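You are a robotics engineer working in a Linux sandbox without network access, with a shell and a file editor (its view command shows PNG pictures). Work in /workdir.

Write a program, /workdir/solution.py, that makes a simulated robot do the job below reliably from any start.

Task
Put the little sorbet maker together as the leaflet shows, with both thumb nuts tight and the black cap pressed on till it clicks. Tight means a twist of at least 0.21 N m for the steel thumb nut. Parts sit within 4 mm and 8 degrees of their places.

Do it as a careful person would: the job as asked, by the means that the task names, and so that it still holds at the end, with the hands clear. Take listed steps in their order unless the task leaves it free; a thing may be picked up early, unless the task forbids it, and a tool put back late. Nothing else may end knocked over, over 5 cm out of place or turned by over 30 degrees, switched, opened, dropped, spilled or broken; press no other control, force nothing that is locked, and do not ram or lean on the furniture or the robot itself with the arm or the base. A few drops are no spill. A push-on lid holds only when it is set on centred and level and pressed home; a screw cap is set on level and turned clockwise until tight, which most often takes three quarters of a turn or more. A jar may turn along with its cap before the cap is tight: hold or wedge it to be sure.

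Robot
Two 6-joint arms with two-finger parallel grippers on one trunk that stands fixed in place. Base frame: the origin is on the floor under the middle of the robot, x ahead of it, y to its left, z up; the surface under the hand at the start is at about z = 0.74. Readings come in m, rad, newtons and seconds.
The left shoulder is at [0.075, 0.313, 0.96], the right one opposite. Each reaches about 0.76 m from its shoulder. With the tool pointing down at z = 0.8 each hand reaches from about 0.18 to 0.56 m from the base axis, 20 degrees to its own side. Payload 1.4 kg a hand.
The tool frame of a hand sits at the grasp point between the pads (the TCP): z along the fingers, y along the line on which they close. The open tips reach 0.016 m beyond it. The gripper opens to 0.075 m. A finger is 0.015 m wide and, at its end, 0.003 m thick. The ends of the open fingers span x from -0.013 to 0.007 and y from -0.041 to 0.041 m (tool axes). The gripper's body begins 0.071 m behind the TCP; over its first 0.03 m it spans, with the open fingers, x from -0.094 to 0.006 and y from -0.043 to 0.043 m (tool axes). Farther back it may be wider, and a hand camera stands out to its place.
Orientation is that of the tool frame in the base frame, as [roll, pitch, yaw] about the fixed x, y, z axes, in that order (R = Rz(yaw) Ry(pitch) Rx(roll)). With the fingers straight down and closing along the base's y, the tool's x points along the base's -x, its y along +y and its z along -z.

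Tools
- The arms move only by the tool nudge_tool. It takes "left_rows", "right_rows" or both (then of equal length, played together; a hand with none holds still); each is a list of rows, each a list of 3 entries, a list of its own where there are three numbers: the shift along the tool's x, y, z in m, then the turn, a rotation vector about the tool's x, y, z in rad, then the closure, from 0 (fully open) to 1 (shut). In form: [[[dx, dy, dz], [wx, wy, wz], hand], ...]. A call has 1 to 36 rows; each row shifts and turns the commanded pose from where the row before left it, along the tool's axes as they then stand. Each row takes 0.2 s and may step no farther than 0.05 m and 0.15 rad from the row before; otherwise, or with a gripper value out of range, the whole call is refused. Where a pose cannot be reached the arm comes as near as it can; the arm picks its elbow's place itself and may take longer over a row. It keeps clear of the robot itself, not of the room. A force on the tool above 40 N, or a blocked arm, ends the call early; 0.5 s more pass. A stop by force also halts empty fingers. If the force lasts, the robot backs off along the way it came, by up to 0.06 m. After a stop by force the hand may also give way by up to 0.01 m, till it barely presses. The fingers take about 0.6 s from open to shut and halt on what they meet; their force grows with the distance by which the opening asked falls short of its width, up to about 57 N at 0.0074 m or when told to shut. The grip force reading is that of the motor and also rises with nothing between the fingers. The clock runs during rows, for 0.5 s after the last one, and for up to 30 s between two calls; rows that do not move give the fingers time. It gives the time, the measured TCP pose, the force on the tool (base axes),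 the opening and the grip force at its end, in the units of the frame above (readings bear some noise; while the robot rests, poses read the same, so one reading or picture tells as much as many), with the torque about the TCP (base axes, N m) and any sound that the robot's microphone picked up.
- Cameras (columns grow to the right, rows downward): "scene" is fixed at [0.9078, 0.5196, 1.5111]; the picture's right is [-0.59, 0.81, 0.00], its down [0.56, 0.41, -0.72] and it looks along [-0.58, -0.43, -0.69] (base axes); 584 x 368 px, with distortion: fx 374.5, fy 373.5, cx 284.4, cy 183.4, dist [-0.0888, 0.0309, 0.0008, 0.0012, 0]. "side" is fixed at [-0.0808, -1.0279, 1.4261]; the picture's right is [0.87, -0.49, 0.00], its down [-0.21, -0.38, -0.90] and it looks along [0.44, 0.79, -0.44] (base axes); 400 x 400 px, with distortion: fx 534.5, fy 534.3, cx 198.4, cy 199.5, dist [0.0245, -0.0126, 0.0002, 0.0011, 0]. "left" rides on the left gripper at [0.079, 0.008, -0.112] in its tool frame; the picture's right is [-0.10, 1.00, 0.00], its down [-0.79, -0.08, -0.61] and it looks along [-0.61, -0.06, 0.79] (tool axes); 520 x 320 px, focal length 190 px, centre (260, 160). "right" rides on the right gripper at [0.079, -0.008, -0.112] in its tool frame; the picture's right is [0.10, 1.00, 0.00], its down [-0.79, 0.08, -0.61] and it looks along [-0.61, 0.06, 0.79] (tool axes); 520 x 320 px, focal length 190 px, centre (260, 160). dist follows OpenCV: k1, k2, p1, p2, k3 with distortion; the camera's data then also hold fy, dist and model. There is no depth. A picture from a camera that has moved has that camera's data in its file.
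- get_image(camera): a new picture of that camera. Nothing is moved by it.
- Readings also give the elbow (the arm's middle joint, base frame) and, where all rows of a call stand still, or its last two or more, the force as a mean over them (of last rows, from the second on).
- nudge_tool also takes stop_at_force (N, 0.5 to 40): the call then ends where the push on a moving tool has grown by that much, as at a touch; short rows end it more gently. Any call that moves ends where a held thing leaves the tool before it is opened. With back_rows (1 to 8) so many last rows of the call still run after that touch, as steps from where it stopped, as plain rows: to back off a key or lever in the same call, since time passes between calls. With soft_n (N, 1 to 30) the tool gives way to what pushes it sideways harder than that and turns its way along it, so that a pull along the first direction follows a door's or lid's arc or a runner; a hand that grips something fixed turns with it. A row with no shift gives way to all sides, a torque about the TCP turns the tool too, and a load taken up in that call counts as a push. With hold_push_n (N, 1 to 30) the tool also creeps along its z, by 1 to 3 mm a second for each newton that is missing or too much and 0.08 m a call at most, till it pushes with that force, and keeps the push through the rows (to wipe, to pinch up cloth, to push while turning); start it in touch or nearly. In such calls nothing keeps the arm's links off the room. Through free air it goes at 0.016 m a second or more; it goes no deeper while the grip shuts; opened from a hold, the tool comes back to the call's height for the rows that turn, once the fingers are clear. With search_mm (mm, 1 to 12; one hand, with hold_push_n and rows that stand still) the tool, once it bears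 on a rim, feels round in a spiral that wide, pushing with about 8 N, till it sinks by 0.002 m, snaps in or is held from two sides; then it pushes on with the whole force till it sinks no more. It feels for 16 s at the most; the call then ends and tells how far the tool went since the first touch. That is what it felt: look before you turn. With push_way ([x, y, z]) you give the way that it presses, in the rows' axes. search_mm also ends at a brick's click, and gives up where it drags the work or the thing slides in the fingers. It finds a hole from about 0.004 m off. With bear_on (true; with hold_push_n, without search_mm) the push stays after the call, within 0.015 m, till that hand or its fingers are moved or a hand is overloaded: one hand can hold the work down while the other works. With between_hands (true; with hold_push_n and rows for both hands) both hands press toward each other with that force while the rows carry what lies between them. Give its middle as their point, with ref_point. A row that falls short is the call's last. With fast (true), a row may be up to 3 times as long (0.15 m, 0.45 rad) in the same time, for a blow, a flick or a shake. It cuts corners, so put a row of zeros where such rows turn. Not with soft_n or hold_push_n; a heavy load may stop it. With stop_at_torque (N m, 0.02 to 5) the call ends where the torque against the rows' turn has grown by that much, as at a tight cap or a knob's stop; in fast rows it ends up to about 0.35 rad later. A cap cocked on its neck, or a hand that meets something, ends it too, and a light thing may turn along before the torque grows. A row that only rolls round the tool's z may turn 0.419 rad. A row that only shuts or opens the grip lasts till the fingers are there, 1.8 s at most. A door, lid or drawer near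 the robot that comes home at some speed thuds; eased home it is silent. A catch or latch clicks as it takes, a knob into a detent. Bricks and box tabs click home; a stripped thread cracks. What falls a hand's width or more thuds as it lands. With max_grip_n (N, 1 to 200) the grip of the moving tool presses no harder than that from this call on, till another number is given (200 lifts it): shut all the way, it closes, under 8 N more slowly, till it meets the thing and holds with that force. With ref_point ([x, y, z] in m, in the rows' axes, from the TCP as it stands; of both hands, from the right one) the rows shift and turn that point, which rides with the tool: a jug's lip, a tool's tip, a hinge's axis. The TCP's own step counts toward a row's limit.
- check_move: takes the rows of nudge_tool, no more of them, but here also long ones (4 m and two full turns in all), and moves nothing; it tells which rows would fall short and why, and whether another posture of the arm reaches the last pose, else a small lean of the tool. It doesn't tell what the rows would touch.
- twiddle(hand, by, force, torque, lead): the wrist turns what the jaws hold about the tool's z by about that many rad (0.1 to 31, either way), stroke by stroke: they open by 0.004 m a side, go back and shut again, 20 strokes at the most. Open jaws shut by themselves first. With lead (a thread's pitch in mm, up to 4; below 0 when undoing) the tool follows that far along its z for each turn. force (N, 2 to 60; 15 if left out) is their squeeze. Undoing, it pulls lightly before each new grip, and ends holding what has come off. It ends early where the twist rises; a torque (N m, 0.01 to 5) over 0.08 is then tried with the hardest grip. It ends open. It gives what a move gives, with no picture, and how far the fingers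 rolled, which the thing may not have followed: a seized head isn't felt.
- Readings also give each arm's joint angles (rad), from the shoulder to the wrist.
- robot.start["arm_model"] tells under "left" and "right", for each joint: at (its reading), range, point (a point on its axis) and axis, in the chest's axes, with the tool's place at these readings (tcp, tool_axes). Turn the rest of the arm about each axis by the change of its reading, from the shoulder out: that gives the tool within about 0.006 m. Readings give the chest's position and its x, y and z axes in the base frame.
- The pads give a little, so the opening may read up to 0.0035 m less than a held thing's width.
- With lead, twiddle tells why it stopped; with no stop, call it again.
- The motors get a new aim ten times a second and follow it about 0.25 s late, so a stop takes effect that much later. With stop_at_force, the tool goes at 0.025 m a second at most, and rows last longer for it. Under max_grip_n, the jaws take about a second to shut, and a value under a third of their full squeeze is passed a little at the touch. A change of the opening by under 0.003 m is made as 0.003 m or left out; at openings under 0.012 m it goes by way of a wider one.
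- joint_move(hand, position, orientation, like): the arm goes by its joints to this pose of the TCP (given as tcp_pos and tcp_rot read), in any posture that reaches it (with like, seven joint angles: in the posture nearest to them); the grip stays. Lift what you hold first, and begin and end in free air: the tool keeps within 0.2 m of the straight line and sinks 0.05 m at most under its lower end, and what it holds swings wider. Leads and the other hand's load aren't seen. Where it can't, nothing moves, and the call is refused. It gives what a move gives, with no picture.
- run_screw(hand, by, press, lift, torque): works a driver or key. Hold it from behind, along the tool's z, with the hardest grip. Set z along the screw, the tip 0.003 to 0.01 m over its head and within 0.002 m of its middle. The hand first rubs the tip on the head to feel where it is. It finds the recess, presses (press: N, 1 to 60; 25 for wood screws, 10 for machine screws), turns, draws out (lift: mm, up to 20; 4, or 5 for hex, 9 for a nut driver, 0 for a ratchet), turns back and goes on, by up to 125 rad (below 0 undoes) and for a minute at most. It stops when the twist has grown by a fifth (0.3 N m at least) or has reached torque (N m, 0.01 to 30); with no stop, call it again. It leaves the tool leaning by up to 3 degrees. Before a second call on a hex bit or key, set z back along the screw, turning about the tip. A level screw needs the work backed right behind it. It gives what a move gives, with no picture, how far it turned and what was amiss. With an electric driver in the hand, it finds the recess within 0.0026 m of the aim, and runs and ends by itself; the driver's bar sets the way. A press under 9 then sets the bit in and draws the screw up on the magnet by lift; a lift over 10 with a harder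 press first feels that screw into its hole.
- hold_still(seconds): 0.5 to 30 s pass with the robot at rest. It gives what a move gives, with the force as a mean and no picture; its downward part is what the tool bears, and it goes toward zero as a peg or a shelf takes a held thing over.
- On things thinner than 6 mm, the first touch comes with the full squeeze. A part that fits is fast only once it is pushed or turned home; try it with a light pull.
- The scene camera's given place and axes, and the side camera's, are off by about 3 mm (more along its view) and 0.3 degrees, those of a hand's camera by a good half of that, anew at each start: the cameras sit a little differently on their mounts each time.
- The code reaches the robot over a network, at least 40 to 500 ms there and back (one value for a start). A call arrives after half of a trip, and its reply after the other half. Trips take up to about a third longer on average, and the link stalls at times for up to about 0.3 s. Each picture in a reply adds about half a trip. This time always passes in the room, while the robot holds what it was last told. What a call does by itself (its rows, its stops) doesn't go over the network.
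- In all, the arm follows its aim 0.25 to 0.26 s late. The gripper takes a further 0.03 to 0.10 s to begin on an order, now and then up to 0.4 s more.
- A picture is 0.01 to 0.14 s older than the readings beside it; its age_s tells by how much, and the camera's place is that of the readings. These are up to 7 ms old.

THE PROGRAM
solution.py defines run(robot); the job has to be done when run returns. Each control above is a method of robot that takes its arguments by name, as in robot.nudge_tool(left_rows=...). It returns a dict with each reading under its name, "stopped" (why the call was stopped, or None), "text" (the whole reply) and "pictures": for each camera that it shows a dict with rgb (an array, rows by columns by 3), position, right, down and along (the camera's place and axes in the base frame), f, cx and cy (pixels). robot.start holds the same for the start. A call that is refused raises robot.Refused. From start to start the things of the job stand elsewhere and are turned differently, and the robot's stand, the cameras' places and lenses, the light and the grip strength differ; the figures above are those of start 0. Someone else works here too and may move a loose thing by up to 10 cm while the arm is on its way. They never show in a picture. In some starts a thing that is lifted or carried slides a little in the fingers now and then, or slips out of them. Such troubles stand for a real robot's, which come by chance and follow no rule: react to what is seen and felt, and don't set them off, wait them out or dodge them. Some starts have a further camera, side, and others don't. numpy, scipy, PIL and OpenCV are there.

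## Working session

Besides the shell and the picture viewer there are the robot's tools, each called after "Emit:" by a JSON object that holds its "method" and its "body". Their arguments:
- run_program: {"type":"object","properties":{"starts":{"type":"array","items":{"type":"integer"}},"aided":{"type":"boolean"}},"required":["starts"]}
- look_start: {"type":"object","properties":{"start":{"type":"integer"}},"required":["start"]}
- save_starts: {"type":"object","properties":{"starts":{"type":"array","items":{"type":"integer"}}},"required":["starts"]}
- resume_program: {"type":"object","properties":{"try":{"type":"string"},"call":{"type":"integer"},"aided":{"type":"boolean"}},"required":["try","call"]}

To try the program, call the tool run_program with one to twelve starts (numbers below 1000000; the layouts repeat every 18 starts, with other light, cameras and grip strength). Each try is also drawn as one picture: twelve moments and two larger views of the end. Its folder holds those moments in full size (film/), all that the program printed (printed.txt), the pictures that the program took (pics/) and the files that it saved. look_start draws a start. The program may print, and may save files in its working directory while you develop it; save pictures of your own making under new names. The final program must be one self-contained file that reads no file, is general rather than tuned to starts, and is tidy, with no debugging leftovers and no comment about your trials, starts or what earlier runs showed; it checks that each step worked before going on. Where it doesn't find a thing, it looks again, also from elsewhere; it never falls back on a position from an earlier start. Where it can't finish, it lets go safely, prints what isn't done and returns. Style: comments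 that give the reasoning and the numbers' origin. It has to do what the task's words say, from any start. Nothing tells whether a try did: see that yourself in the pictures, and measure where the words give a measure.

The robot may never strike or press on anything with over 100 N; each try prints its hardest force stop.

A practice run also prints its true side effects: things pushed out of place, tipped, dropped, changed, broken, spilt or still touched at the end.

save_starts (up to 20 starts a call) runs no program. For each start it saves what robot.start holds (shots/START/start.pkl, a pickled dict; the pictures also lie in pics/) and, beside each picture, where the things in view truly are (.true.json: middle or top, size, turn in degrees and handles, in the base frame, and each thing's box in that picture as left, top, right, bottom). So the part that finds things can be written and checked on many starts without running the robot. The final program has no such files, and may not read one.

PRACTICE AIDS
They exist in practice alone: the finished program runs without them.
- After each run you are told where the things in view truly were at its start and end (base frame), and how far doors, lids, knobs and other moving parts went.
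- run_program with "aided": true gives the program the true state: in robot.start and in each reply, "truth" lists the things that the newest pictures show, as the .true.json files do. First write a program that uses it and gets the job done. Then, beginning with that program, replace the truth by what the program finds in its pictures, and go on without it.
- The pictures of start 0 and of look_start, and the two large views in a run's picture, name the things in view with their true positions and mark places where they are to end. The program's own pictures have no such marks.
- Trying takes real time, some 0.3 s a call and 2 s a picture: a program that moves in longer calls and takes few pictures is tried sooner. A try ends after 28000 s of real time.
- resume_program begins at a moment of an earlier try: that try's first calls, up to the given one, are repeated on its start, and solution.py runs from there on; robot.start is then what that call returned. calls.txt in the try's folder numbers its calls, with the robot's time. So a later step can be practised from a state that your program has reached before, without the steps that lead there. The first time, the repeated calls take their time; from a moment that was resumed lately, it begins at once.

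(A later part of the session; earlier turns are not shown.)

```bash
cd /workdir; F='s/; the commanded pose.*//'; sed -n 212,460p runs/019_start28/log.txt | grep -vE "measured (can|dasher|lid|bridge)|T [0-9]+ (can|lid|dasher|bridge)|stroke (1|2)[0-9]|trim" | cut -c1-170 | sed "$F"
```

```text
nut left 5.8 direct True width 28.9 pitch 48 t 451.2
  sighted nut [0.1, 0.9, 0.0, -0.0, -0.1, 2.8] 0.73 27
[53]  sighted pail [0.1, 0.7, 0.3, 0.1, 1.3, -4.4] 0.73 353
[54]  sighted nut [-0.3, -0.7, 0.4, -0.3, -0.1, 22.2] 0.8 105
[55]   arrive [-2.2, 1.8, -1.7, 5.4, 0.5, 5.7] [-1.6, 0.8, 10.3, -8.5, 8.7, -1.3] [0.4, 1.7, -0.1, -3.0, 0.8, 0.0]
  at pick [2.6, -1.6, 1.8] [0.5, 0.1, -0.9, 5.3, 3.2, 4.2]
  closed [1.9, -1.0, -0.4, 5.3, 3.3, 4.2] 0.0243 50.3
  lifted [1.4, 1.2, -0.0, 3.3, 2.3, 5.7] 0.0243 [-0.5, -0.3, -3.6]
      T 229 nut [0.413, 0.144, 0.794] 93.0 0 [0.785, 0.803]
  grip [-0.0, -0.3, -0.4, 1.3, 1.6, 0.1] 0.64 35 0.0243
[56]      T 231 nut [0.385, 0.008, 0.978] 142.0 9 [0.966, 0.99]
  sighted pail [0.0, -1.8, -0.8, 1.7, -0.8, 10.2] 0.57 165
[57]  grip [0.2, 0.1, -0.0, 1.3, -4.0, -0.7] 0.65 34 0.0243
[58]  observer options 40 [-0.01 -0.95  1.16 -0.09  0.58 -0.84] [-140.0, -310.7, 90.3] 2.1
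      T 235 nut [0.42, -0.045, 0.964] 142.0 1 [0.955, 0.973]
  grip [0.3, 0.2, -0.0, 0.6, -4.7, 0.1] 0.74 34 0.0243
[59]  sighted pail [1.1, 1.0, -1.0, -0.2, -0.9, -7.8] 0.58 119
[60]  measured nut [0.8, 0.3, -0.2, 0.5, -2.2, 0.3] 0.75 48 [96.7, 0.1, 216.2, -8.1, -3.6, -520.1]
  measured pail [-0.6, -0.7, 1.3, -0.6, 1.0, 6.1] 0.64 359 ([410.3, -148.5, 738.2], 1.1, [0.7, -0.8, -6.1, 2.5, 3.4, -2.0])
[61]   arrive [-1.0, 0.0, -3.7, 9.3, 8.8, -2.6] [-1.1, 8.9, -3.1, 5.7, -2.1, 1.8] [0.8, 1.3, -0.7, -2.5, 0.4, 0.0]
      T 238 nut [0.42, -0.044, 0.946] 142.0 1 [0.936, 0.955]
  grip [0.1, 0.1, 0.1, -0.0, -3.7, 0.1] 0.74 34 0.0243
[62]  sighted pail [-0.5, 0.5, -0.4, 0.5, -0.8, -4.6] 0.59 148
[63]  measured nut [0.2, 0.1, -0.0, -0.4, -2.2, 0.1] 0.74 48 [98.3, 0.3, 197.4, 5.4, -9.0, -523.6]
  measured pail [-0.4, -0.5, 0.7, -1.7, 1.7, 1.8] 0.63 377 ([409.4, -148.6, 738.6], 2.4, [-0.3, -1.0, -5.1, 2.6, 3.6, -1.4])
  dip pail 197.0 [[1.1, -0.8, 1.3]] [0.4, -1.5, 4.3]
  felt [0.9, -1.9, 1.5, -6.3, -4.6, 1.5]
  sink pail 197.0 0.9
   arrive [0.5, 0.5, -4.2, 2.5, 5.6, 4.2] [2.1, 7.4, 1.8, -1.3, -2.5, -3.7] [0.9, 0.4, -0.4, -4.5, -5.8, -0.1]
      T 254 nut [0.421, -0.043, 0.945] 142.0 1 [0.936, 0.955]
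  grip [0.1, 0.0, 0.0, -0.2, -2.5, 0.1] 0.75 34 0.0243
[65]  sighted pail [0.5, 0.0, -0.5, 0.4, -0.7, -3.1] 0.57 144
[66]  measured nut [0.2, 0.1, -0.1, -0.2, -1.3, 0.2] 0.74 48 [99.0, -0.5, 197.0, 2.1, -1.1, -517.7]
  measured pail [-0.6, -0.4, 0.8, -1.2, 1.6, 2.0] 0.64 381 ([409.4, -148.8, 738.9], 2.0, [-0.4, -0.9, -4.9, 2.4, 3.4, -1.0])
  dip pail 197.0 [[0.5, 0.2, 0.3]] [-1.3, -0.7, 1.1]
  felt [0.3, 0.7, -5.3, 2.9, 12.3, 4.5]
  sink pail 197.0 -5.8
   stroke 0 0 120 h 190.8 [3.1, -2.6, 4.8, -2.4, 9.5, -2.6] off [-0.3, 0.5, -0.5] tq [-110.0, -40.0, 90.0] open 0.0246 22.0
      T 271 pail [0.407, -0.14, 0.838] -98.0 0 [0.74, 0.937]
      T 271 nut [0.421, -0.043, 0.939] 23.0 0 [0.93, 0.948]
   stroke 1 -1 120 h 190.3 [2.2, -8.9, 3.8, -6.9, 7.8, -9.0] off [0.1, -0.6, 2.7] tq [-50.0, 10.0, 110.0] open 0.0246 18.2
      T 274 nut [0.421, -0.043, 0.939] -97.0 0 [0.93, 0.948]
   stroke 2 -1 119 h 189.9 [3.4, -11.7, 7.7, -12.4, 3.8, -12.5] off [0.2, -0.8, 3.5] tq [-10.0, 10.0, 120.0] open 0.0246 16.3
      T 277 nut [0.421, -0.043, 0.938] 143.0 0 [0.929, 0.947]
   stroke 3 -1 120 h 189.5 [3.3, -4.5, -0.5, -3.2, 4.8, -8.2] off [0.3, -0.6, 2.0] tq [-100.0, -50.0, 110.0] open 0.025 18.6
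      T 280 nut [0.421, -0.043, 0.938] 23.0 0 [0.929, 0.947]
   stroke 4 -1 119 h 189.1 [3.7, -14.7, 12.6, -20.4, 0.8, -18.5] off [0.2, -1.4, 4.2] tq [-80.0, 20.0, 70.0] open 0.0246 19.5
      T 283 nut [0.421, -0.043, 0.937] -97.0 0 [0.928, 0.946]
   stroke 5 -1 119 h 188.7 [5.0, -14.2, 14.4, -22.2, -1.9, -16.7] off [0.4, -1.2, 3.8] tq [20.0, 160.0, 140.0] open 0.0246 18.4
      T 286 nut [0.421, -0.043, 0.937] 143.0 0 [0.928, 0.946]
   stroke 6 -1 120 h 188.3 [2.8, -7.0, 0.5, -5.0, 3.9, -8.2] off [0.2, -1.0, 3.0] tq [30.0, 40.0, 120.0] open 0.0246 18.4
      T 289 nut [0.421, -0.043, 0.937] 23.0 0 [0.928, 0.946]
   stroke 7 -1 120 h 187.8 [2.8, -1.1, -10.1, 6.5, 0.9, -2.2] off [0.0, -1.3, 3.1] tq [-60.0, 60.0, 70.0] open 0.0246 18.0
      T 292 nut [0.421, -0.043, 0.936] -98.0 0 [0.927, 0.945]
   stroke 8 0 119 h 187.4 [3.8, -15.0, 17.7, -25.4, 2.1, -18.6] off [0.3, -1.1, 3.0] tq [30.0, 140.0, 100.0] open 0.0246 15.7
      T 295 nut [0.421, -0.043, 0.936] 143.0 0 [0.927, 0.945]
   stroke 9 -1 119 h 187.0 [3.6, -10.7, 6.7, -12.6, 3.9, -14.5] off [0.4, -0.8, 3.4] tq [30.0, 30.0, 100.0] open 0.0246 17.9
      T 298 nut [0.421, -0.043, 0.935] 23.0 0 [0.926, 0.944]
      T 301 nut [0.421, -0.043, 0.935] -97.0 0 [0.926, 0.944]
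      T 304 nut [0.421, -0.043, 0.934] 143.0 0 [0.925, 0.943]
      T 307 nut [0.421, -0.043, 0.934] 23.0 0 [0.925, 0.943]
      T 311 nut [0.421, -0.043, 0.934] -97.0 0 [0.925, 0.943]
      T 315 nut [0.421, -0.043, 0.933] 143.0 0 [0.924, 0.942]
      T 319 nut [0.421, -0.043, 0.933] 24.0 0 [0.924, 0.942]
      T 323 nut [0.421, -0.043, 0.932] -96.0 0 [0.923, 0.941]
      T 327 nut [0.421, -0.043, 0.932] 143.0 0 [0.923, 0.941]
   >> 788.5 stopped in row 36 (left hand): the held thing left the tool
   >> 789.3 stopped (left hand): the held thing left the tool
  tighten grip 20 axis [-0.0, -0.7, -0.7]
      T 330 nut [0.421, -0.043, 0.932] 129.0 0 [0.923, 0.941]
    tight 1.0 -1.8 work -0.43 [-23.6, -1.5, -2.1, -41.0, -33.7, 7.3] tq [-10.0, -150.0, 60.0] [-3.2, 5.4, 0.1] open 0.0 38.6
    tight 2.5 -0.1 work -0.25 [-20.3, 0.5, -2.4, -41.1, -45.8, 4.2] tq [50.0, -110.0, 60.0] [-7.3, 6.4, -1.5] open 0.0 38.8
    tight 4.0 1.3 work 1.57 [-19.9, 6.4, -13.0, -29.2, -47.7, 7.1] tq [40.0, -100.0, 60.0] [-5.9, 5.6, -1.3] open 0.0 38.6
  seat [4.7, 20.0, -7.5, 20.6, 64.4, -1995.2] [0.4, 0.1, 0.7]
  sighted pail [-0.7, 2.2, -0.1, 3.8, 2.1, 0.5] 0.66 393
[68]  measured nut [-0.9, 0.0, -1.0, -11.9, 3.9, 1.2] 0.3 99 [117.0, -1.4, 175.2, 61.5, 14.2, -2515.3]
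  measured pail [-0.2, -0.1, 0.2, 0.9, 0.9, -3.0] 0.66 630 ([408.9, -147.0, 739.0], 1.3, [-1.3, 0.4, -3.3, 0.6, 3.7, 2.3])
[69]  released at [19.0, -1.4, -8.8, 56.6, -2.0, -1991.8]
Trouble: the nut does not sit right t 798.2
nut right 12.6 direct True width 28.9 pitch 42 t 814.5
  sighted nut [-0.1, -0.4, 0.1, 0.2, -0.0, 1.4] 0.77 46
[70]  sighted pail [0.3, 0.1, -0.2, 0.6, 4.1, 11.4] 0.59 215
[71]  sighted nut [1.6, 0.8, 0.7, 0.3, -0.2, 9.6] 0.82 115
[72]   arrive [-0.8, -2.0, -1.8, -3.9, 0.5, -4.1] [-1.8, 2.8, 7.8, -8.0, -3.5, 0.9] [0.2, 0.4, -1.6, -0.4, -3.8, -0.4]
  at pick [0.9, 1.6, 1.8] [-1.3, -0.8, -1.5, -8.4, 7.4, -0.7]
  closed [-1.2, 0.2, -0.9, -9.2, 10.2, -1.0] 0.0282 50.0
  lifted [0.6, 1.0, 0.5, -1.2, 0.4, -0.4] 0.0282 [0.3, -0.1, -3.8]
      T 358 nut [0.239, -0.05, 0.787] -117.0 0 [0.778, 0.796]
  grip [-0.8, 0.3, 0.1, -0.4, 0.4, -0.4] 0.78 43 0.0282
[73]      T 360 nut [0.417, -0.043, 0.977] -98.0 0 [0.968, 0.986]
  sighted pail [0.5, -1.0, 0.2, 0.4, -0.3, -18.6] 0.58 127
[74]  grip [-0.4, 0.2, -0.0, 0.6, 0.6, -0.1] 0.77 44 0.0282
[75]  observer options 50 [-0.43 -0.01  0.23  0.47 -0.92 -0.58] [-177.0, 166.1, 171.6] 1.3
      T 364 nut [0.422, -0.045, 0.964] -99.0 1 [0.955, 0.973]
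  grip [-0.1, 0.2, -0.0, 0.9, 2.0, -0.5] 0.78 44 0.0282
[76]  sighted pail [0.7, 0.1, 0.5, 0.6, -0.1, 7.5] 0.64 125
[77]  measured nut [-0.1, 0.2, -0.0, 0.0, 0.3, 0.7] 0.78 86 [96.8, -1.0, 215.7, -0.7, 4.7, -529.1]
  measured pail [-0.5, 0.7, -0.6, 0.1, 0.3, -1.4] 0.65 475 ([410.4, -147.3, 738.8], 0.3, [1.0, -0.6, -0.2, -1.6, -1.2, -1.4])
[78]   arrive [-0.6, 0.8, 0.2, -2.0, 1.5, 2.7] [2.7, 2.3, -4.8, 4.6, -1.2, 0.1] [0.5, 0.3, -2.1, -0.1, -2.3, -0.6]
      T 367 nut [0.42, -0.043, 0.95] -98.0 0 [0.941, 0.959]
  grip [0.1, -0.0, -0.0, 0.8, 1.0, -1.1] 0.78 44 0.0282
[79]  sighted pail [0.6, -0.6, 0.2, 1.2, -0.6, -1.7] 0.61 133
[80]  measured nut [-0.0, 0.1, 0.0, 0.8, 0.3, -0.4] 0.76 88 [98.9, 1.2, 201.6, 3.0, 1.1, -520.6]
  measured pail [-0.4, 0.5, -0.4, 0.0, -0.2, -0.2] 0.65 459 ([410.5, -147.5, 738.6], 0.2, [1.6, -0.4, -0.6, -1.8, -0.2, -3.1])
  dip pail 197.0 [[0.2, -0.1, 4.1]] [-7.1, -2.4, 1.0]
  felt [2.6, 2.6, 4.5, 19.6, -7.9, -5.9]
  sink pail 197.0 4.2
   arrive [-0.3, -1.8, -0.1, -3.4, -3.1, 3.4] [-2.2, -3.3, 4.3, 2.4, -4.3, -7.4] [0.2, 0.0, -1.6, 0.8, -3.1, -0.6]
      T 383 nut [0.421, -0.046, 0.95] -98.0 0 [0.941, 0.959]
  grip [0.0, -0.0, -0.0, -1.0, -0.7, -1.0] 0.71 44 0.0282
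[82]  sighted pail [0.1, -0.7, 0.3, 0.2, 0.0, -0.1] 0.63 131
[83]  measured nut [-0.0, -0.0, 0.0, -0.3, -1.0, 0.6] 0.74 87 [96.1, -0.4, 201.7, -6.9, 1.6, -521.1]
  measured pail [-0.6, 0.7, -0.6, -0.4, 0.3, -0.4] 0.65 477 ([410.0, -147.5, 738.4], 0.5, [1.1, -0.5, -1.0, -1.2, -0.9, -3.9])
  dip pail 197.0 [[0.3, 0.3, 4.1]] [-2.6, -0.6, 3.2]
  felt [0.8, 2.0, 4.8, 21.0, -3.0, -3.5]
  sink pail 197.0 4.7
  observer options 50 [-0.56  0.26 -0.57  1.18  0.06  0.37] [-84.7, 223.7, 235.3] 1.3
      T 394 nut [0.422, -0.044, 0.965] -99.0 1 [0.956, 0.974]
  grip [-0.1, 0.2, -0.1, -1.3, -0.7, -1.0] 0.8 44 0.0282
[85]  sighted pail [-0.0, 0.9, 0.8, 0.9, -0.2, 5.9] 0.67 121
[86]  measured nut [0.1, -0.0, 0.1, -0.8, -0.5, -1.2] 0.81 88 [98.0, -1.6, 216.8, 8.0, -6.1, -535.4]
  measured pail [-0.5, 0.7, -0.6, 0.3, 0.1, -0.5] 0.7 477 ([409.5, -145.9, 738.6], 0.3, [-0.3, 0.4, -1.2, -2.9, -1.5, -2.0])
[87]   arrive [-0.6, 0.8, 0.1, -1.9, 0.7, 2.1] [2.9, 0.8, -2.2, 2.1, -1.4, 1.2] [0.4, 0.4, -2.0, -1.5, -0.1, 0.2]
      T 397 nut [0.419, -0.041, 0.95] -98.0 1 [0.941, 0.959]
  grip [-0.0, -0.0, -0.0, 0.9, 0.9, -0.4] 0.79 44 0.0282
[88]  sighted pail [1.4, -2.0, 0.2, 0.2, 0.1, -4.3] 0.59 131
[89]  measured nut [0.0, -0.0, 0.1, 0.5, 0.3, -0.2] 0.8 91 [100.0, 2.4, 201.7, 2.2, 1.6, -516.7]
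  measured pail [-0.4, 0.6, -0.5, 0.5, -0.4, 0.5] 0.7 469 ([410.4, -147.4, 738.4], 0.7, [0.8, -0.9, -0.7, -1.2, -3.0, -4.2])
  dip pail 197.0 [[1.5, 0.3, 4.4]] [-2.2, -1.8, 2.9]
  felt [1.3, 0.4, 4.8, 10.7, -7.3, -1.2]
  sink pail 197.0 4.5
   arrive [1.7, -1.3, 0.5, -9.4, -10.6, 2.2] [0.2, 0.0, -5.9, 1.3, -12.8, -2.8] [0.1, 0.3, -1.8, -4.0, -8.9, 0.1]
      T 413 nut [0.422, -0.045, 0.95] -98.0 1 [0.941, 0.959]
  grip [0.0, -0.0, -0.0, -0.6, -0.5, -0.8] 0.76 44 0.0282
[91]  sighted pail [0.3, -0.5, 0.5, 0.1, 0.6, -1.8] 0.6 132
[92]  measured nut [-0.0, 0.0, 0.0, 0.2, -0.1, 0.6] 0.79 91 [96.8, -2.0, 201.7, -14.3, 4.4, -518.8]
  measured pail [-0.4, 0.6, -0.3, 0.4, -0.3, -0.4] 0.68 473 ([410.4, -147.4, 738.5], 0.5, [0.7, -0.8, -0.4, -0.8, -3.8, -4.8])
  dip pail 197.0 [[1.9, -0.0, 4.3]] [0.8, 0.1, 4.1]
  felt [0.8, 1.2, 4.8, 19.4, 0.9, -0.2]
  sink pail 197.0 4.4
Trouble: the nut does not go in t 991.5
      T 435 nut [0.311, -0.069, 0.786] 105.0 1 [0.776, 0.795]
  grip [-0.2, 0.2, -0.0, 1.7, 0.1, 0.3] 0.72 44 0.0282
[94]      T 439 nut [0.311, -0.07, 0.749] 105.0 0 [0.74, 0.758]
  sighted nut [-1.3, -0.1, 0.3, -0.2, -0.2, 4.6] 0.73 70
[95]nut right 13.2 direct True width 28.9 pitch 36 t 1023.4
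  sighted nut [0.1, -0.2, 0.3, 0.2, -0.3, 1.5] 0.79 44
```

```bash
cd /workdir; F='s/; the commanded pose.*//'; sed -n 148,162p runs/019_start19/log.txt | cut -c1-170 | sed "$F";  sed -n 213,376p runs/019_start19/log.txt | grep -vE "measured (can|dasher|lid|bridge)|T [0-9]+ (can|lid|dasher|bridge)|stroke (1|2)[0-9]|trim" | cut -c1-170 | sed "$F"
```

```text
bridge left 1.0 direct True width 30.0 pitch 36 t 330.1
  sighted bridge [-0.4, -1.6, -0.5, -0.2, -0.8, 1.5] 0.81 134
[41]  sighted bridge [1.1, 0.5, 0.0, -0.9, -0.8, -2.6] 0.85 253
[42]   arrive [-1.5, 1.1, -0.3, -1.3, 1.4, 3.1] [2.9, -6.1, 13.5, -5.9, -1.2, -0.2] [0.9, 0.8, -0.0, -0.9, -0.8, -0.3]
  at pick [-0.2, -0.8, -1.1] [0.2, 0.8, 1.1, -2.4, -2.4, 3.2]
  closed [0.2, 0.3, 1.0, -2.2, -1.5, 4.6] 0.0299 55.9
  lifted [-0.1, -2.1, -4.3, -3.1, 6.1, -2.3] 0.0299 [-1.6, -0.5, -6.9]
      T 172 bridge [0.565, 0.275, 0.794] -90.0 0 [0.787, 0.8]
  grip [0.4, 0.3, 0.6, -4.7, -6.4, 1.2] 0.83 102 0.0299
[43]   >> 356.7 stopped in row 5 (left hand): the held thing left the tool
Trouble: the left arm did not get where it was sent (stopped in row 5 (left hand): the held thing left the tool
      T 182 bridge [0.567, 0.274, 0.766] -86.0 0 [0.76, 0.772]
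  locate bridge 0.02 [2.7, 4.3, -32.6, 10.4, 5.3, 80.3] 0.7641251610317834
[44]bridge left 1.5 direct True width 30.0 pitch 36 t 396.8
  sighted bridge [-1.9, -5.9, 0.4, -1.1, -0.5, 1.7] 0.83 137
nut right 4.8 direct True width 28.9 pitch 42 t 465.4
  sighted nut [0.9, -2.1, 0.6, 0.4, 0.1, -28.1] 0.64 79
[58]  sighted pail [-10.0, -10.0, 0.0, 0.0, 0.0, 0.0] 0.0 0
[59]  sighted nut [-1.0, 0.0, 0.3, 0.4, 0.0, -4.3] 0.66 157
[60]   arrive [-1.1, -1.4, -3.0, -6.8, 5.3, -1.0] [0.2, 3.7, 1.2, 3.4, 0.1, 1.5] [0.1, 2.0, -2.5, 3.3, 0.0, 2.2]
  at pick [1.0, 0.1, -1.8] [-0.4, 0.2, 0.3, -0.7, 1.8, -0.3]
  closed [0.1, 0.7, 0.6, 3.2, 0.2, -1.5] 0.0243 55.7
  lifted [-0.7, -2.2, -6.6, -11.7, 8.6, -1.4] 0.0243 [-0.8, -0.5, -2.4]
      T 240 nut [0.351, 0.231, 0.775] 141.0 1 [0.766, 0.784]
  grip [0.1, 0.4, -0.8, 1.8, -0.2, -0.0] 0.72 35 0.0243
[61]      T 242 nut [0.385, -0.015, 0.973] 175.0 1 [0.964, 0.983]
  sighted pail [-1.0, -0.3, 0.1, 0.6, -0.2, -6.5] 0.41 108
[62]Trouble: the pail is not where it was t 494.8
      T 248 nut [0.228, -0.534, 1.04] 3.0 19 [1.026, 1.054]
      T 252 nut [0.228, -0.534, 1.04] 2.0 19 [1.026, 1.054]
  locate pail 0.02 [-1.4, 0.4, 0.0, 10.1, 7.5, -12.7] 0.5417540717179838
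[63]   >> 534.3 stopped in row 32 (right hand): the held thing left the tool
Trouble: the right arm did not get where it was sent (stopped in row 32 (right hand): the held thing left the tool
nut left 5.0 direct True width 28.9 pitch 48 t 536.7
      T 264 nut [0.434, -0.316, 0.752] 137.0 61 [0.731, 0.773]
  sighted nut [0.3, -0.4, 0.2, 0.0, -0.0, 1.3] 0.66 38
[64]  sighted nut [0.6, -0.5, 0.1, 0.0, -0.1, -3.0] 0.75 115
[65]   arrive [-2.4, 0.1, -1.4, -1.5, 2.4, -0.4] [0.0, -0.3, 8.9, -5.9, -1.6, -1.0] [-1.2, -1.4, 0.0, 3.1, 0.3, -1.4]
  at pick [1.3, -0.1, 0.9] [-1.5, 0.1, -1.0, -0.1, 3.7, 1.1]
  closed [0.2, -0.7, -0.4, 1.5, 4.1, 2.5] 0.0244 56.4
  lifted [-1.0, -0.5, 0.5, 1.4, 3.5, 2.5] 0.0244 [-0.5, 0.2, -4.2]
      T 273 nut [0.473, 0.279, 0.793] -105.0 0 [0.784, 0.802]
  grip [0.4, -0.1, -0.6, 1.4, -1.9, -0.0] 0.76 32 0.0244
[66]      T 276 nut [0.387, -0.017, 0.981] -97.0 0 [0.972, 0.99]
  sighted pail [-0.6, -0.3, -0.1, -1.2, 3.5, 12.8] 0.62 406
[67]  grip [0.3, 0.0, -0.1, 1.3, -2.6, 0.0] 0.7 32 0.0244
[68]  observer options 23 [ 0.    0.15  0.1   0.73  0.85 -0.78] [5.2, -299.7, 85.3] 2.1
      T 280 nut [0.385, -0.018, 0.962] -96.0 1 [0.953, 0.972]
  grip [0.3, -0.0, -0.0, 1.4, -2.4, -0.0] 0.72 32 0.0244
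[69]  sighted pail [-0.5, -0.2, 0.5, -0.9, 4.1, -1.3] 0.63 427
[70]  measured nut [0.1, 0.0, 0.0, 0.5, -1.5, 0.1] 0.73 43 [99.4, 0.8, 214.4, -4.6, -3.3, -2096.4]
  measured pail [-0.2, -0.1, 0.2, -0.4, 2.8, -0.9] 0.61 701 ([478.0, -22.4, 739.3], 2.8, [-1.4, -0.5, -0.9, 2.2, -2.9, 1.5])
[71]   arrive [-0.4, 0.3, -0.5, -0.2, 6.6, 1.3] [1.5, 1.8, -3.2, 5.3, -5.7, -0.7] [-0.9, -0.6, -0.9, 4.1, 1.2, -1.9]
      T 283 nut [0.386, -0.016, 0.949] -96.0 1 [0.94, 0.959]
  grip [0.3, 0.1, -0.1, 1.0, -1.9, -0.0] 0.73 32 0.0244
[72]  sighted pail [-1.4, -0.2, -0.1, -1.2, 2.9, 1.6] 0.61 441
[73]  measured nut [0.1, 0.0, 0.0, 0.5, -1.1, -0.1] 0.74 43 [97.4, -0.9, 200.9, 3.5, -3.3, -2091.7]
  measured pail [0.1, -0.0, 0.2, 0.1, 2.6, -1.5] 0.6 721 ([477.3, -22.5, 739.4], 2.6, [-2.6, -0.5, -1.1, 2.7, -3.4, 0.7])
  dip pail 197.0 [[-0.5, -0.2, 0.6]] [-2.6, 5.8, -0.5]
  felt [0.9, -3.6, 0.9, -9.2, -6.7, -0.3]
  sink pail 197.0 0.8
   arrive [-0.9, -0.8, -3.1, 0.2, 3.7, -3.1] [-1.8, 1.5, 8.8, -9.2, -3.2, 1.4] [-1.0, -0.7, -0.5, -1.5, -1.4, -1.8]
      T 299 nut [0.384, -0.018, 0.947] -96.0 1 [0.937, 0.956]
  grip [0.3, 0.1, -0.1, 0.5, -1.4, 0.0] 0.73 32 0.0244
[75]  sighted pail [-0.1, 0.3, 0.1, -3.4, 2.5, 4.3] 0.64 432
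[76]      T 300 nut [0.385, -0.017, 0.947] -96.0 1 [0.937, 0.956]
  measured nut [-0.2, 0.0, 0.1, -0.0, -0.6, -0.1] 0.69 42 [99.2, 0.8, 198.2, 1.7, -2.1, -2100.4]
  measured pail [-0.1, -0.2, 0.2, -1.0, 2.5, -1.3] 0.62 703 ([477.6, -22.1, 739.7], 2.7, [-2.3, 0.1, -0.5, 1.7, -3.9, 1.7])
  dip pail 197.0 [[-0.1, -0.4, -6.2]] [-2.1, 2.6, 1.1]
   stroke 0 -1 120 h 190.4 [2.8, -1.1, 2.0, -5.2, -0.2, -6.6] off [1.2, 0.7, -0.1] tq [-110.0, 70.0, 150.0] open 0.0248 25.1
      T 313 nut [0.386, -0.017, 0.939] 145.0 0 [0.93, 0.948]
   stroke 1 -1 120 h 189.9 [4.0, -4.0, -4.8, -0.9, -1.1, -3.8] off [0.6, -1.3, 3.2] tq [70.0, 140.0, 90.0] open 0.0249 17.0
      T 316 nut [0.386, -0.017, 0.939] 25.0 0 [0.93, 0.948]
   stroke 2 -1 120 h 189.5 [4.2, 0.8, -13.0, 10.4, -0.8, 1.8] off [0.7, -1.0, 3.0] tq [-40.0, -50.0, 90.0] open 0.0249 16.8
      T 319 nut [0.386, -0.017, 0.938] -96.0 0 [0.929, 0.947]
   stroke 3 0 120 h 189.1 [1.8, -7.4, -1.3, -7.7, 3.5, -12.1] off [0.6, -1.8, 3.7] tq [-90.0, 90.0, 90.0] open 0.0249 17.3
      T 322 nut [0.386, -0.017, 0.938] 145.0 0 [0.929, 0.947]
   stroke 4 -1 120 h 188.7 [2.5, -4.6, -7.9, 0.9, -1.1, -6.1] off [0.4, -2.0, 4.4] tq [40.0, 140.0, 110.0] open 0.0249 16.6
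      T 325 nut [0.386, -0.017, 0.937] 24.0 0 [0.928, 0.946]
   stroke 5 0 119 h 188.3 [0.6, -10.8, 1.4, -12.0, 4.3, -18.2] off [0.2, -2.2, 4.5] tq [-20.0, 110.0, 110.0] open 0.0248 16.2
      T 328 nut [0.386, -0.017, 0.937] -95.0 0 [0.928, 0.946]
   stroke 6 -1 120 h 187.9 [4.2, -7.6, 0.2, -7.7, -1.4, -10.0] off [0.5, -1.4, 3.7] tq [-10.0, 160.0, 110.0] open 0.0249 16.4
      T 331 nut [0.386, -0.017, 0.937] 144.0 0 [0.928, 0.946]
   stroke 7 -1 120 h 187.4 [0.4, 2.4, -16.0, 12.3, 5.8, -2.6] off [0.4, -1.7, 2.7] tq [-50.0, 30.0, 70.0] open 0.0249 17.0
      T 334 nut [0.386, -0.017, 0.936] 24.0 0 [0.927, 0.945]
   stroke 8 0 120 h 187.0 [3.7, 0.6, -14.9, 12.3, 0.6, 0.2] off [0.7, -1.1, 3.4] tq [70.0, -50.0, 110.0] open 0.0249 16.3
      T 337 nut [0.386, -0.017, 0.936] -96.0 0 [0.927, 0.945]
   stroke 9 0 120 h 186.6 [2.0, -6.2, -3.7, -2.0, 3.4, -10.2] off [0.2, -1.4, 3.5] tq [-80.0, 70.0, 130.0] open 0.0249 16.8
      T 340 pail [0.483, -0.027, 0.838] -6.0 0 [0.74, 0.937]
      T 340 nut [0.386, -0.017, 0.935] 145.0 0 [0.926, 0.944]
      T 343 nut [0.386, -0.017, 0.935] 24.0 0 [0.926, 0.944]
      T 346 nut [0.386, -0.017, 0.934] -96.0 0 [0.925, 0.943]
      T 349 nut [0.386, -0.017, 0.934] 144.0 0 [0.925, 0.943]
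      T 352 nut [0.386, -0.017, 0.934] 25.0 0 [0.925, 0.943]
      T 355 nut [0.386, -0.017, 0.933] -96.0 0 [0.924, 0.942]
      T 358 nut [0.386, -0.017, 0.933] 144.0 0 [0.924, 0.942]
      T 361 nut [0.386, -0.017, 0.932] 25.0 0 [0.923, 0.941]
      T 364 nut [0.386, -0.016, 0.932] -96.0 0 [0.923, 0.941]
   >> 893.9 stopped in row 4 (left hand): the torque grew by the amount asked
  tighten grip 32 axis [0.7, 0.2, -0.7]
      T 367 nut [0.386, -0.016, 0.932] -103.0 0 [0.923, 0.941]
    tight 1.0 0.2 work 0.45 [0.8, 4.5, 5.2, -4.1, -17.0, 13.3] tq [60.0, 0.0, 220.0] [0.6, -5.3, 2.9] open 0.0246 33.1
    tight 2.5 1.4 work 0.75 [0.8, 3.3, 7.1, -6.9, -18.6, 20.4] tq [-50.0, 20.0, 230.0] [-0.7, -5.1, 3.1] open 0.0245 32.1
      T 371 nut [0.386, -0.016, 0.932] -104.0 0 [0.923, 0.941]
    tight 4.0 2.5 work 1.00 [1.9, 2.8, 8.1, -9.7, -21.8, 28.7] tq [50.0, -40.0, 330.0] [1.3, -6.7, 1.7] open 0.0245 32.7
    tight 5.5 3.8 work 1.39 [1.6, 0.3, 11.4, -13.4, -23.2, 31.5] tq [-20.0, -70.0, 310.0] [0.5, -3.4, 1.0] open 0.0245 32.1
      T 374 nut [0.386, -0.016, 0.932] -106.0 0 [0.923, 0.941]
  seat [2.3, 0.6, 4.5, -8.5, -23.3, -191.1] [0.4, -2.2, -0.1]
  sighted pail [-0.6, -1.2, -0.5, -0.8, 1.1, -5.8] 0.68 378
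[78]  measured nut [-1.0, -0.1, 0.1, 7.3, 6.1, -5.3] 0.3 128 [96.6, -1.1, 189.0, -16.9, 9.9, -2283.7]
  measured pail [0.1, -0.1, 0.1, -0.9, 1.7, -1.3] 0.63 650 ([477.5, -23.2, 739.3], 1.9, [-2.3, 0.2, -1.2, 2.0, -4.0, 1.9])
[79]  released at [-1.4, -1.1, 5.0, 0.1, 15.6, -189.4]
Trouble: the nut does not sit right t 905.4
  locate nut 0.02 [0.8, 3.9, -6.3, -64.2, 17.7, -51.4] 0.7335157198290918
[80]nut left 4.3 direct True width 28.9 pitch 72 t 939.8
  sighted nut [-2.0, -4.5, 1.2, -1.1, -0.5, 66.9] 0.8 95
[81]  sighted pail [-0.5, 1.1, -0.1, -0.4, -0.4, -6.2] 0.57 80
[82]  sighted nut [-0.2, 0.6, -0.1, -0.9, -0.6, 7.7] 0.81 165
[83]   arrive [-0.7, -0.3, -0.8, 1.7, -1.7, 3.8] [-5.2, 1.1, 2.8, -3.9, 9.3, -0.5] [-0.6, -1.2, -1.7, -1.0, 1.8, -1.8]
  at pick [0.8, 0.6, 0.8] [-0.8, -0.6, -0.8, 1.0, 3.2, 6.6]
  closed [-0.5, -0.5, -0.6, 0.6, 0.9, 9.4] 0.0245 55.7
  lifted [-5.9, 6.5, -32.3, 60.9, 67.0, 14.2] 0.0245 [5.8, -5.3, -12.7]
      T 406 pail [0.476, -0.025, 0.838] -9.0 0 [0.74, 0.937]
      T 406 nut [0.38, -0.01, 0.932] -105.0 0 [0.923, 0.941]
  grip [0.3, -0.4, -1.1, -0.3, -0.0, -0.0] 0.33 34 0.0245
  slid? [6.6, -7.2, 1.8, -153.5, -149.3, 0.7] 0.82 26
[84]Trouble: the left arm did not get where it was sent (None) t 978.5
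FAILED there is no room to set the nut down
   >> 986.0 stopped in row 23 (left hand): the held thing left the tool
```

```bash
cd /workdir; F='s/; the commanded pose.*//'; sed -n '345,368p;528,640p' runs/019_start23/log.txt | grep -vE "measured (can|lid|bridge)|T [0-9]+ (can|lid|bridge)|trim" | cut -c1-170 | sed "$F"
```

```text
      T 318 dasher [0.403, -0.051, 0.856] 89.0 0 [0.758, 0.954]
   stroke 20 151 151 h 183.4 [95.6, 402.8, -573.4, 924.0, -219.5, 943.1] off [-10.3, 16.1, -0.1] tq [90.0, 10.0, -20.0] open 0.0224 0.2
   stroke 21 151 151 h 183.4 [97.3, 402.4, -574.0, 920.5, -218.9, 946.1] off [-8.9, 16.4, -0.0] tq [130.0, 40.0, -10.0] open 0.0246 0.1
      T 324 pail [0.403, -0.051, 0.838] -92.0 0 [0.74, 0.937]
   stroke 22 151 151 h 183.4 [94.6, 400.0, -570.7, 922.6, -218.0, 939.8] off [-10.9, 16.1, 0.2] tq [110.0, 90.0, -10.0] open 0.0288 0.0
   stroke 23 151 151 h 183.4 [95.4, 402.1, -573.7, 925.0, -218.7, 941.7] off [-10.5, 16.2, 0.2] tq [-10.0, 30.0, -20.0] open 0.0206 0.0
   stroke 24 151 151 h 183.4 [95.3, 400.1, -571.9, 925.7, -216.6, 941.6] off [-11.0, 16.6, 0.4] tq [80.0, 90.0, 10.0] open 0.0324 0.1
   stroke 25 151 151 h 183.4 [95.0, 401.1, -575.2, 924.9, -219.4, 943.5] off [-10.1, 15.7, 1.0] tq [0.0, 80.0, 30.0] open 0.0226 0.1
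   stroke 26 151 151 h 183.4 [95.5, 399.1, -571.3, 920.3, -218.0, 940.0] off [-10.0, 16.2, 0.6] tq [80.0, 20.0, -10.0] open 0.0228 0.1
Trouble: the left arm cannot reach where it has to go t 670.7
nut left 4.0 direct True width 28.9 pitch 66 t 682.6
  sighted nut [5.6, -7.3, -0.2, 8.0, 25.0, -71.0] 0.3 72
[71]Trouble: the nut is not where it was t 699.3
FAILED no way was found to take the nut
== checkpoint 4nut call 350 t 707.9 real 1204
nut right 4.5 direct True width 28.9 pitch 6 t 701.5
  sighted nut [1.4, -1.3, 0.1, 0.2, -0.1, 0.9] 0.64 41
cap left 3.6 direct True width 22.0 pitch 24 t 1124.2
  sighted cap [2.3, -0.3, -0.2, -0.0, -0.1, 0.0] 0.64 30
[99]  sighted cap [0.7, 0.2, -0.5, -0.1, -0.2, 0.0] 0.68 61
[100]   arrive [0.3, 0.6, -0.0, -0.1, -1.6, -2.9] [2.4, 0.0, 0.7, -2.4, -2.2, 4.9] [2.3, 0.3, -1.8, -4.8, 0.1, 2.0]
  at pick [-0.1, 1.0, 0.9] [0.1, -1.0, -0.9, -0.3, -1.7, -2.9]
  closed [0.1, -0.5, -0.9, 1.4, -1.7, -1.1] 0.0204 52.0
  lifted [2.4, 0.2, 1.2, 1.5, -4.3, 0.9] 0.0204 [-0.4, 0.6, -3.1]
      T 501 cap [0.357, 0.289, 0.796] -61.0 0 [0.786, 0.806]
  grip [0.2, -0.6, 0.6, 0.5, -0.6, -0.0] 0.54 16 0.0204
  slid? [3.1, -0.9, 0.1, 2.7, -185.8, 0.0] 0.6 16
[101]      T 503 cap [0.36, -0.007, 1.017] -123.0 0 [1.007, 1.027]
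  sighted pail [0.1, -0.2, 0.4, 0.2, 0.8, -2.0] 0.69 346
[102]  grip [-0.1, -0.0, -0.0, 1.0, 0.5, 0.0] 0.63 16 0.0204
[103]  observer options 50 [ 0.52 -0.97  1.14 -0.06  0.4  -1.59] [-118.1, -216.2, 183.0] 1.7
      T 507 cap [0.402, -0.05, 0.986] -124.0 0 [0.976, 0.996]
  grip [-0.1, -0.0, -0.1, 1.2, 0.5, 0.0] 0.65 16 0.0204
[104]  sighted pail [-0.3, 0.4, 0.2, 0.3, -0.9, 0.1] 0.85 193
[105]  measured cap [-0.6, 1.4, 1.1, 0.6, 0.4, 0.0] 0.58 30 [0.2, 1.1, 237.1, -0.0, -0.1, -2617.2]
  measured pail [0.0, 0.0, 0.2, 0.6, -0.9, 1.1] 0.76 498 ([419.6, -48.9, 738.4], 1.0, [1.6, -1.7, -2.1, -0.7, 3.2, 3.3])
  measured dasher [-0.3, 0.0, 0.1, 0.5, -1.4, 1.1] 0.55 48 [-0.2, -0.6, 17.9, -0.5, 0.0, 16.5]
  measured nut [0.1, -0.2, 0.2, 0.6, -0.9, 2.9] 0.61 58 [-98.2, -0.0, 184.0, -0.0, -0.0, -377.4]
  measured crank [-0.4, -0.7, 0.4, -3.1, 3.1, 0.8] 0.62 336 [-0.7, -0.2, 184.2, 44.0, 42.9, -1555.1]
[106]   arrive [0.3, -1.5, -2.9, -1.7, 3.9, -2.3] [-0.4, 6.2, 0.7, -5.3, -4.3, 0.2] [2.1, 1.1, -1.8, -4.7, 0.4, 2.0]
      T 510 cap [0.404, -0.052, 0.965] -124.0 0 [0.955, 0.975]
  grip [-0.1, -0.1, 0.0, 1.2, 0.5, -0.0] 0.65 16 0.0204
[107]  sighted pail [-0.3, 0.1, -0.3, 0.8, 0.6, 0.4] 0.87 202
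[108]  measured cap [-0.6, 0.5, 0.5, 1.0, 0.3, -0.0] 0.7 28 [-1.6, -0.7, 216.5, 1.9, 3.0, -2621.5]
  measured pail [-0.0, 0.0, 0.1, 0.7, -0.2, 0.5] 0.78 507 ([419.3, -48.9, 738.2], 0.7, [1.2, -1.6, -2.0, -1.6, 2.9, 4.0])
  measured dasher [-0.3, 0.0, 0.1, 0.7, -0.7, 0.5] 0.46 31 [-0.2, -0.7, 18.0, -0.5, -0.0, 16.5]
  measured nut [0.1, -0.1, 0.1, 0.7, -0.2, 1.5] 0.57 45 [-98.2, -0.0, 184.0, -0.0, -0.0, -378.1]
  measured crank [-0.5, -0.6, 0.3, -3.2, 2.6, -0.7] 0.6 327 [-0.6, -0.1, 184.2, 43.0, 42.1, -1556.0]
  dip crank 30.0 [[-0.5, 0.5, 0.7]] [-6.4, 5.0, -2.4]
  felt [-1.3, 0.2, -0.7, 4.8, 4.0, -1.6]
  sink crank 30.0 -6.2
  press 4 1.3 [-0.7, 1.6, 1.3, -3.5, 2.7, -3.3] [2.3, -2.8, 6.6]
  press 8 0.1 [-1.7, 2.3, 0.1, 0.0, 6.7, -4.0] [-2.0, 0.6, 6.5]
  press 12 -0.4 [-2.0, 2.7, -0.3, 3.5, 8.6, -4.9] [-0.5, -1.3, 12.2]
  press 16 -1.1 [-2.5, 3.4, -1.0, 7.8, 11.0, -3.8] [0.2, 0.4, 14.6]
  press 20 -2.5 [-3.1, 4.2, -2.4, 9.6, 11.9, -5.7] [0.8, -2.3, 20.2]
   >> 1213.5 None ['heard: snap'] ['heard']
  press 24 -5.3 [-4.3, 5.4, -5.1, 18.8, 20.1, -6.7] [-2.0, 0.9, 20.8]
  press 28 -8.5 [-4.7, 5.7, -8.3, 26.5, 26.6, -5.2] [1.9, -1.9, 26.5]
  press 32 -11.1 [-4.6, 6.1, -10.9, 31.9, 29.4, -7.1] [-1.6, 1.5, 27.6]
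   >> 1218.0 stopped in row 4 (left hand): the arm was blocked
   >> 1218.9 None ['stops so far: 1'] ['stops so far']
   >> 1220.2 None ['stops so far: 1'] ['stops so far']
   >> 1221.9 None ['stops so far: 1'] ['stops so far']
Trouble: the left arm was stopped in row 4 (left hand): the arm was blocked
   >> 1223.1 None ['stops so far: 1'] ['stops so far']
   >> 1224.0 None ['stops so far: 1'] ['stops so far']
   >> 1230.6 None ['stops so far: 1'] ['stops so far']
   >> 1231.5 None ['stops so far: 1'] ['stops so far']
   >> 1238.1 None ['stops so far: 1'] ['stops so far']
   >> 1239.0 None ['stops so far: 1'] ['stops so far']
cap right 0.6 direct True width 22.0 pitch 48 t 1239.0
   >> 1244.9 None ['stops so far: 1'] ['stops so far']
      T 545 dasher [0.402, -0.051, 0.856] 86.0 0 [0.758, 0.954]
      T 545 crank [0.437, -0.053, 0.954] -4.0 4 [0.918, 0.991]
      T 545 cap [0.403, -0.051, 0.953] -124.0 0 [0.942, 0.963]
  sighted cap [2.5, 0.1, 0.0, 0.1, -0.2, 0.6] 0.5 49
[110]  sighted pail [0.2, -0.4, 0.1, -0.9, -0.1, -0.1] 0.55 75
[111]   >> 1246.9 None ['stops so far: 1'] ['stops so far']
   >> 1247.8 None ['stops so far: 1'] ['stops so far']
  sighted cap [1.4, -0.0, -0.5, 0.1, -0.3, -0.0] 0.52 96
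[112]   >> 1250.4 None ['stops so far: 1'] ['stops so far']
   arrive [-1.2, 1.2, -0.4, 1.4, -0.1, 2.6] [3.7, -1.1, 2.7, -1.7, 0.1, 1.8] [1.2, 1.3, -2.8, -0.7, -0.1, 0.4]
   >> 1252.1 None ['stops so far: 1'] ['stops so far']
   >> 1253.2 None ['stops so far: 1'] ['stops so far']
  at pick [0.7, -1.7, -0.3] [-0.5, 2.0, -1.0, -4.1, 3.9, 9.7]
   >> 1254.2 None ['stops so far: 1'] ['stops so far']
  closed [-0.0, 0.9, -1.5, -7.1, -0.8, 5.5] 0.0232 52.1
  observer options 50 [-0.26 -0.29  0.43  0.54 -0.4  -0.1 ] [-154.0, 272.4, 110.4] 2.0
   >> 1259.7 None ['stops so far: 1'] ['stops so far']
   >> 1260.6 None ['stops so far: 1'] ['stops so far']
   >> 1262.1 None ['stops so far: 1'] ['stops so far']
  press 4 -0.4 [-0.6, 1.9, -0.7, -4.8, 2.0, 3.9] [0.2, 0.8, 6.2]
   >> 1263.6 None ['stops so far: 1'] ['stops so far']
  press 8 -1.1 [-0.9, 1.8, -1.4, -6.0, 3.9, 6.5] [1.0, 0.4, 9.6]
   >> 1265.1 None ['stops so far: 1'] ['stops so far']
  press 12 -1.9 [-1.2, 0.5, -2.2, -8.1, 2.9, 7.2] [0.5, 1.5, 13.0]
   >> 1266.7 None ['stops so far: 1'] ['stops so far']
  press 16 -2.8 [-2.1, -0.6, -3.1, -12.7, 5.1, 9.0] [-0.3, -1.8, 17.1]
   >> 1268.2 None ['stops so far: 1'] ['stops so far']
  press 20 -5.3 [-3.1, -2.3, -5.6, -21.0, 11.7, 6.3] [-0.7, -1.8, 18.2]
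   >> 1269.8 None ['stops so far: 1'] ['stops so far']
  press 24 -9.8 [-4.2, -2.7, -10.1, -30.8, 20.1, 9.3] [-1.4, -2.5, 21.4]
   >> 1271.3 None ['stops so far: 1'] ['stops so far']
  press 28 -10.9 [-5.1, -3.2, -11.1, -33.3, 25.3, 9.4] [-0.5, -1.5, 25.0]
   >> 1273.3 stopped in row 4 (right hand): the arm was blocked
   >> 1274.2 None ['stops so far: 2'] ['stops so far']
   >> 1275.5 None ['stops so far: 2'] ['stops so far']
   >> 1277.4 None ['stops so far: 2'] ['stops so far']
Trouble: the right arm was stopped in row 4 (right hand): the arm was blocked
   >> 1278.3 None ['stops so far: 2'] ['stops so far']
   >> 1279.5 None ['stops so far: 2'] ['stops so far']
   >> 1283.2 None ['stops so far: 2'] ['stops so far']
   >> 1284.1 None ['stops so far: 2'] ['stops so far']
   >> 1289.1 None ['stops so far: 2'] ['stops so far']
```

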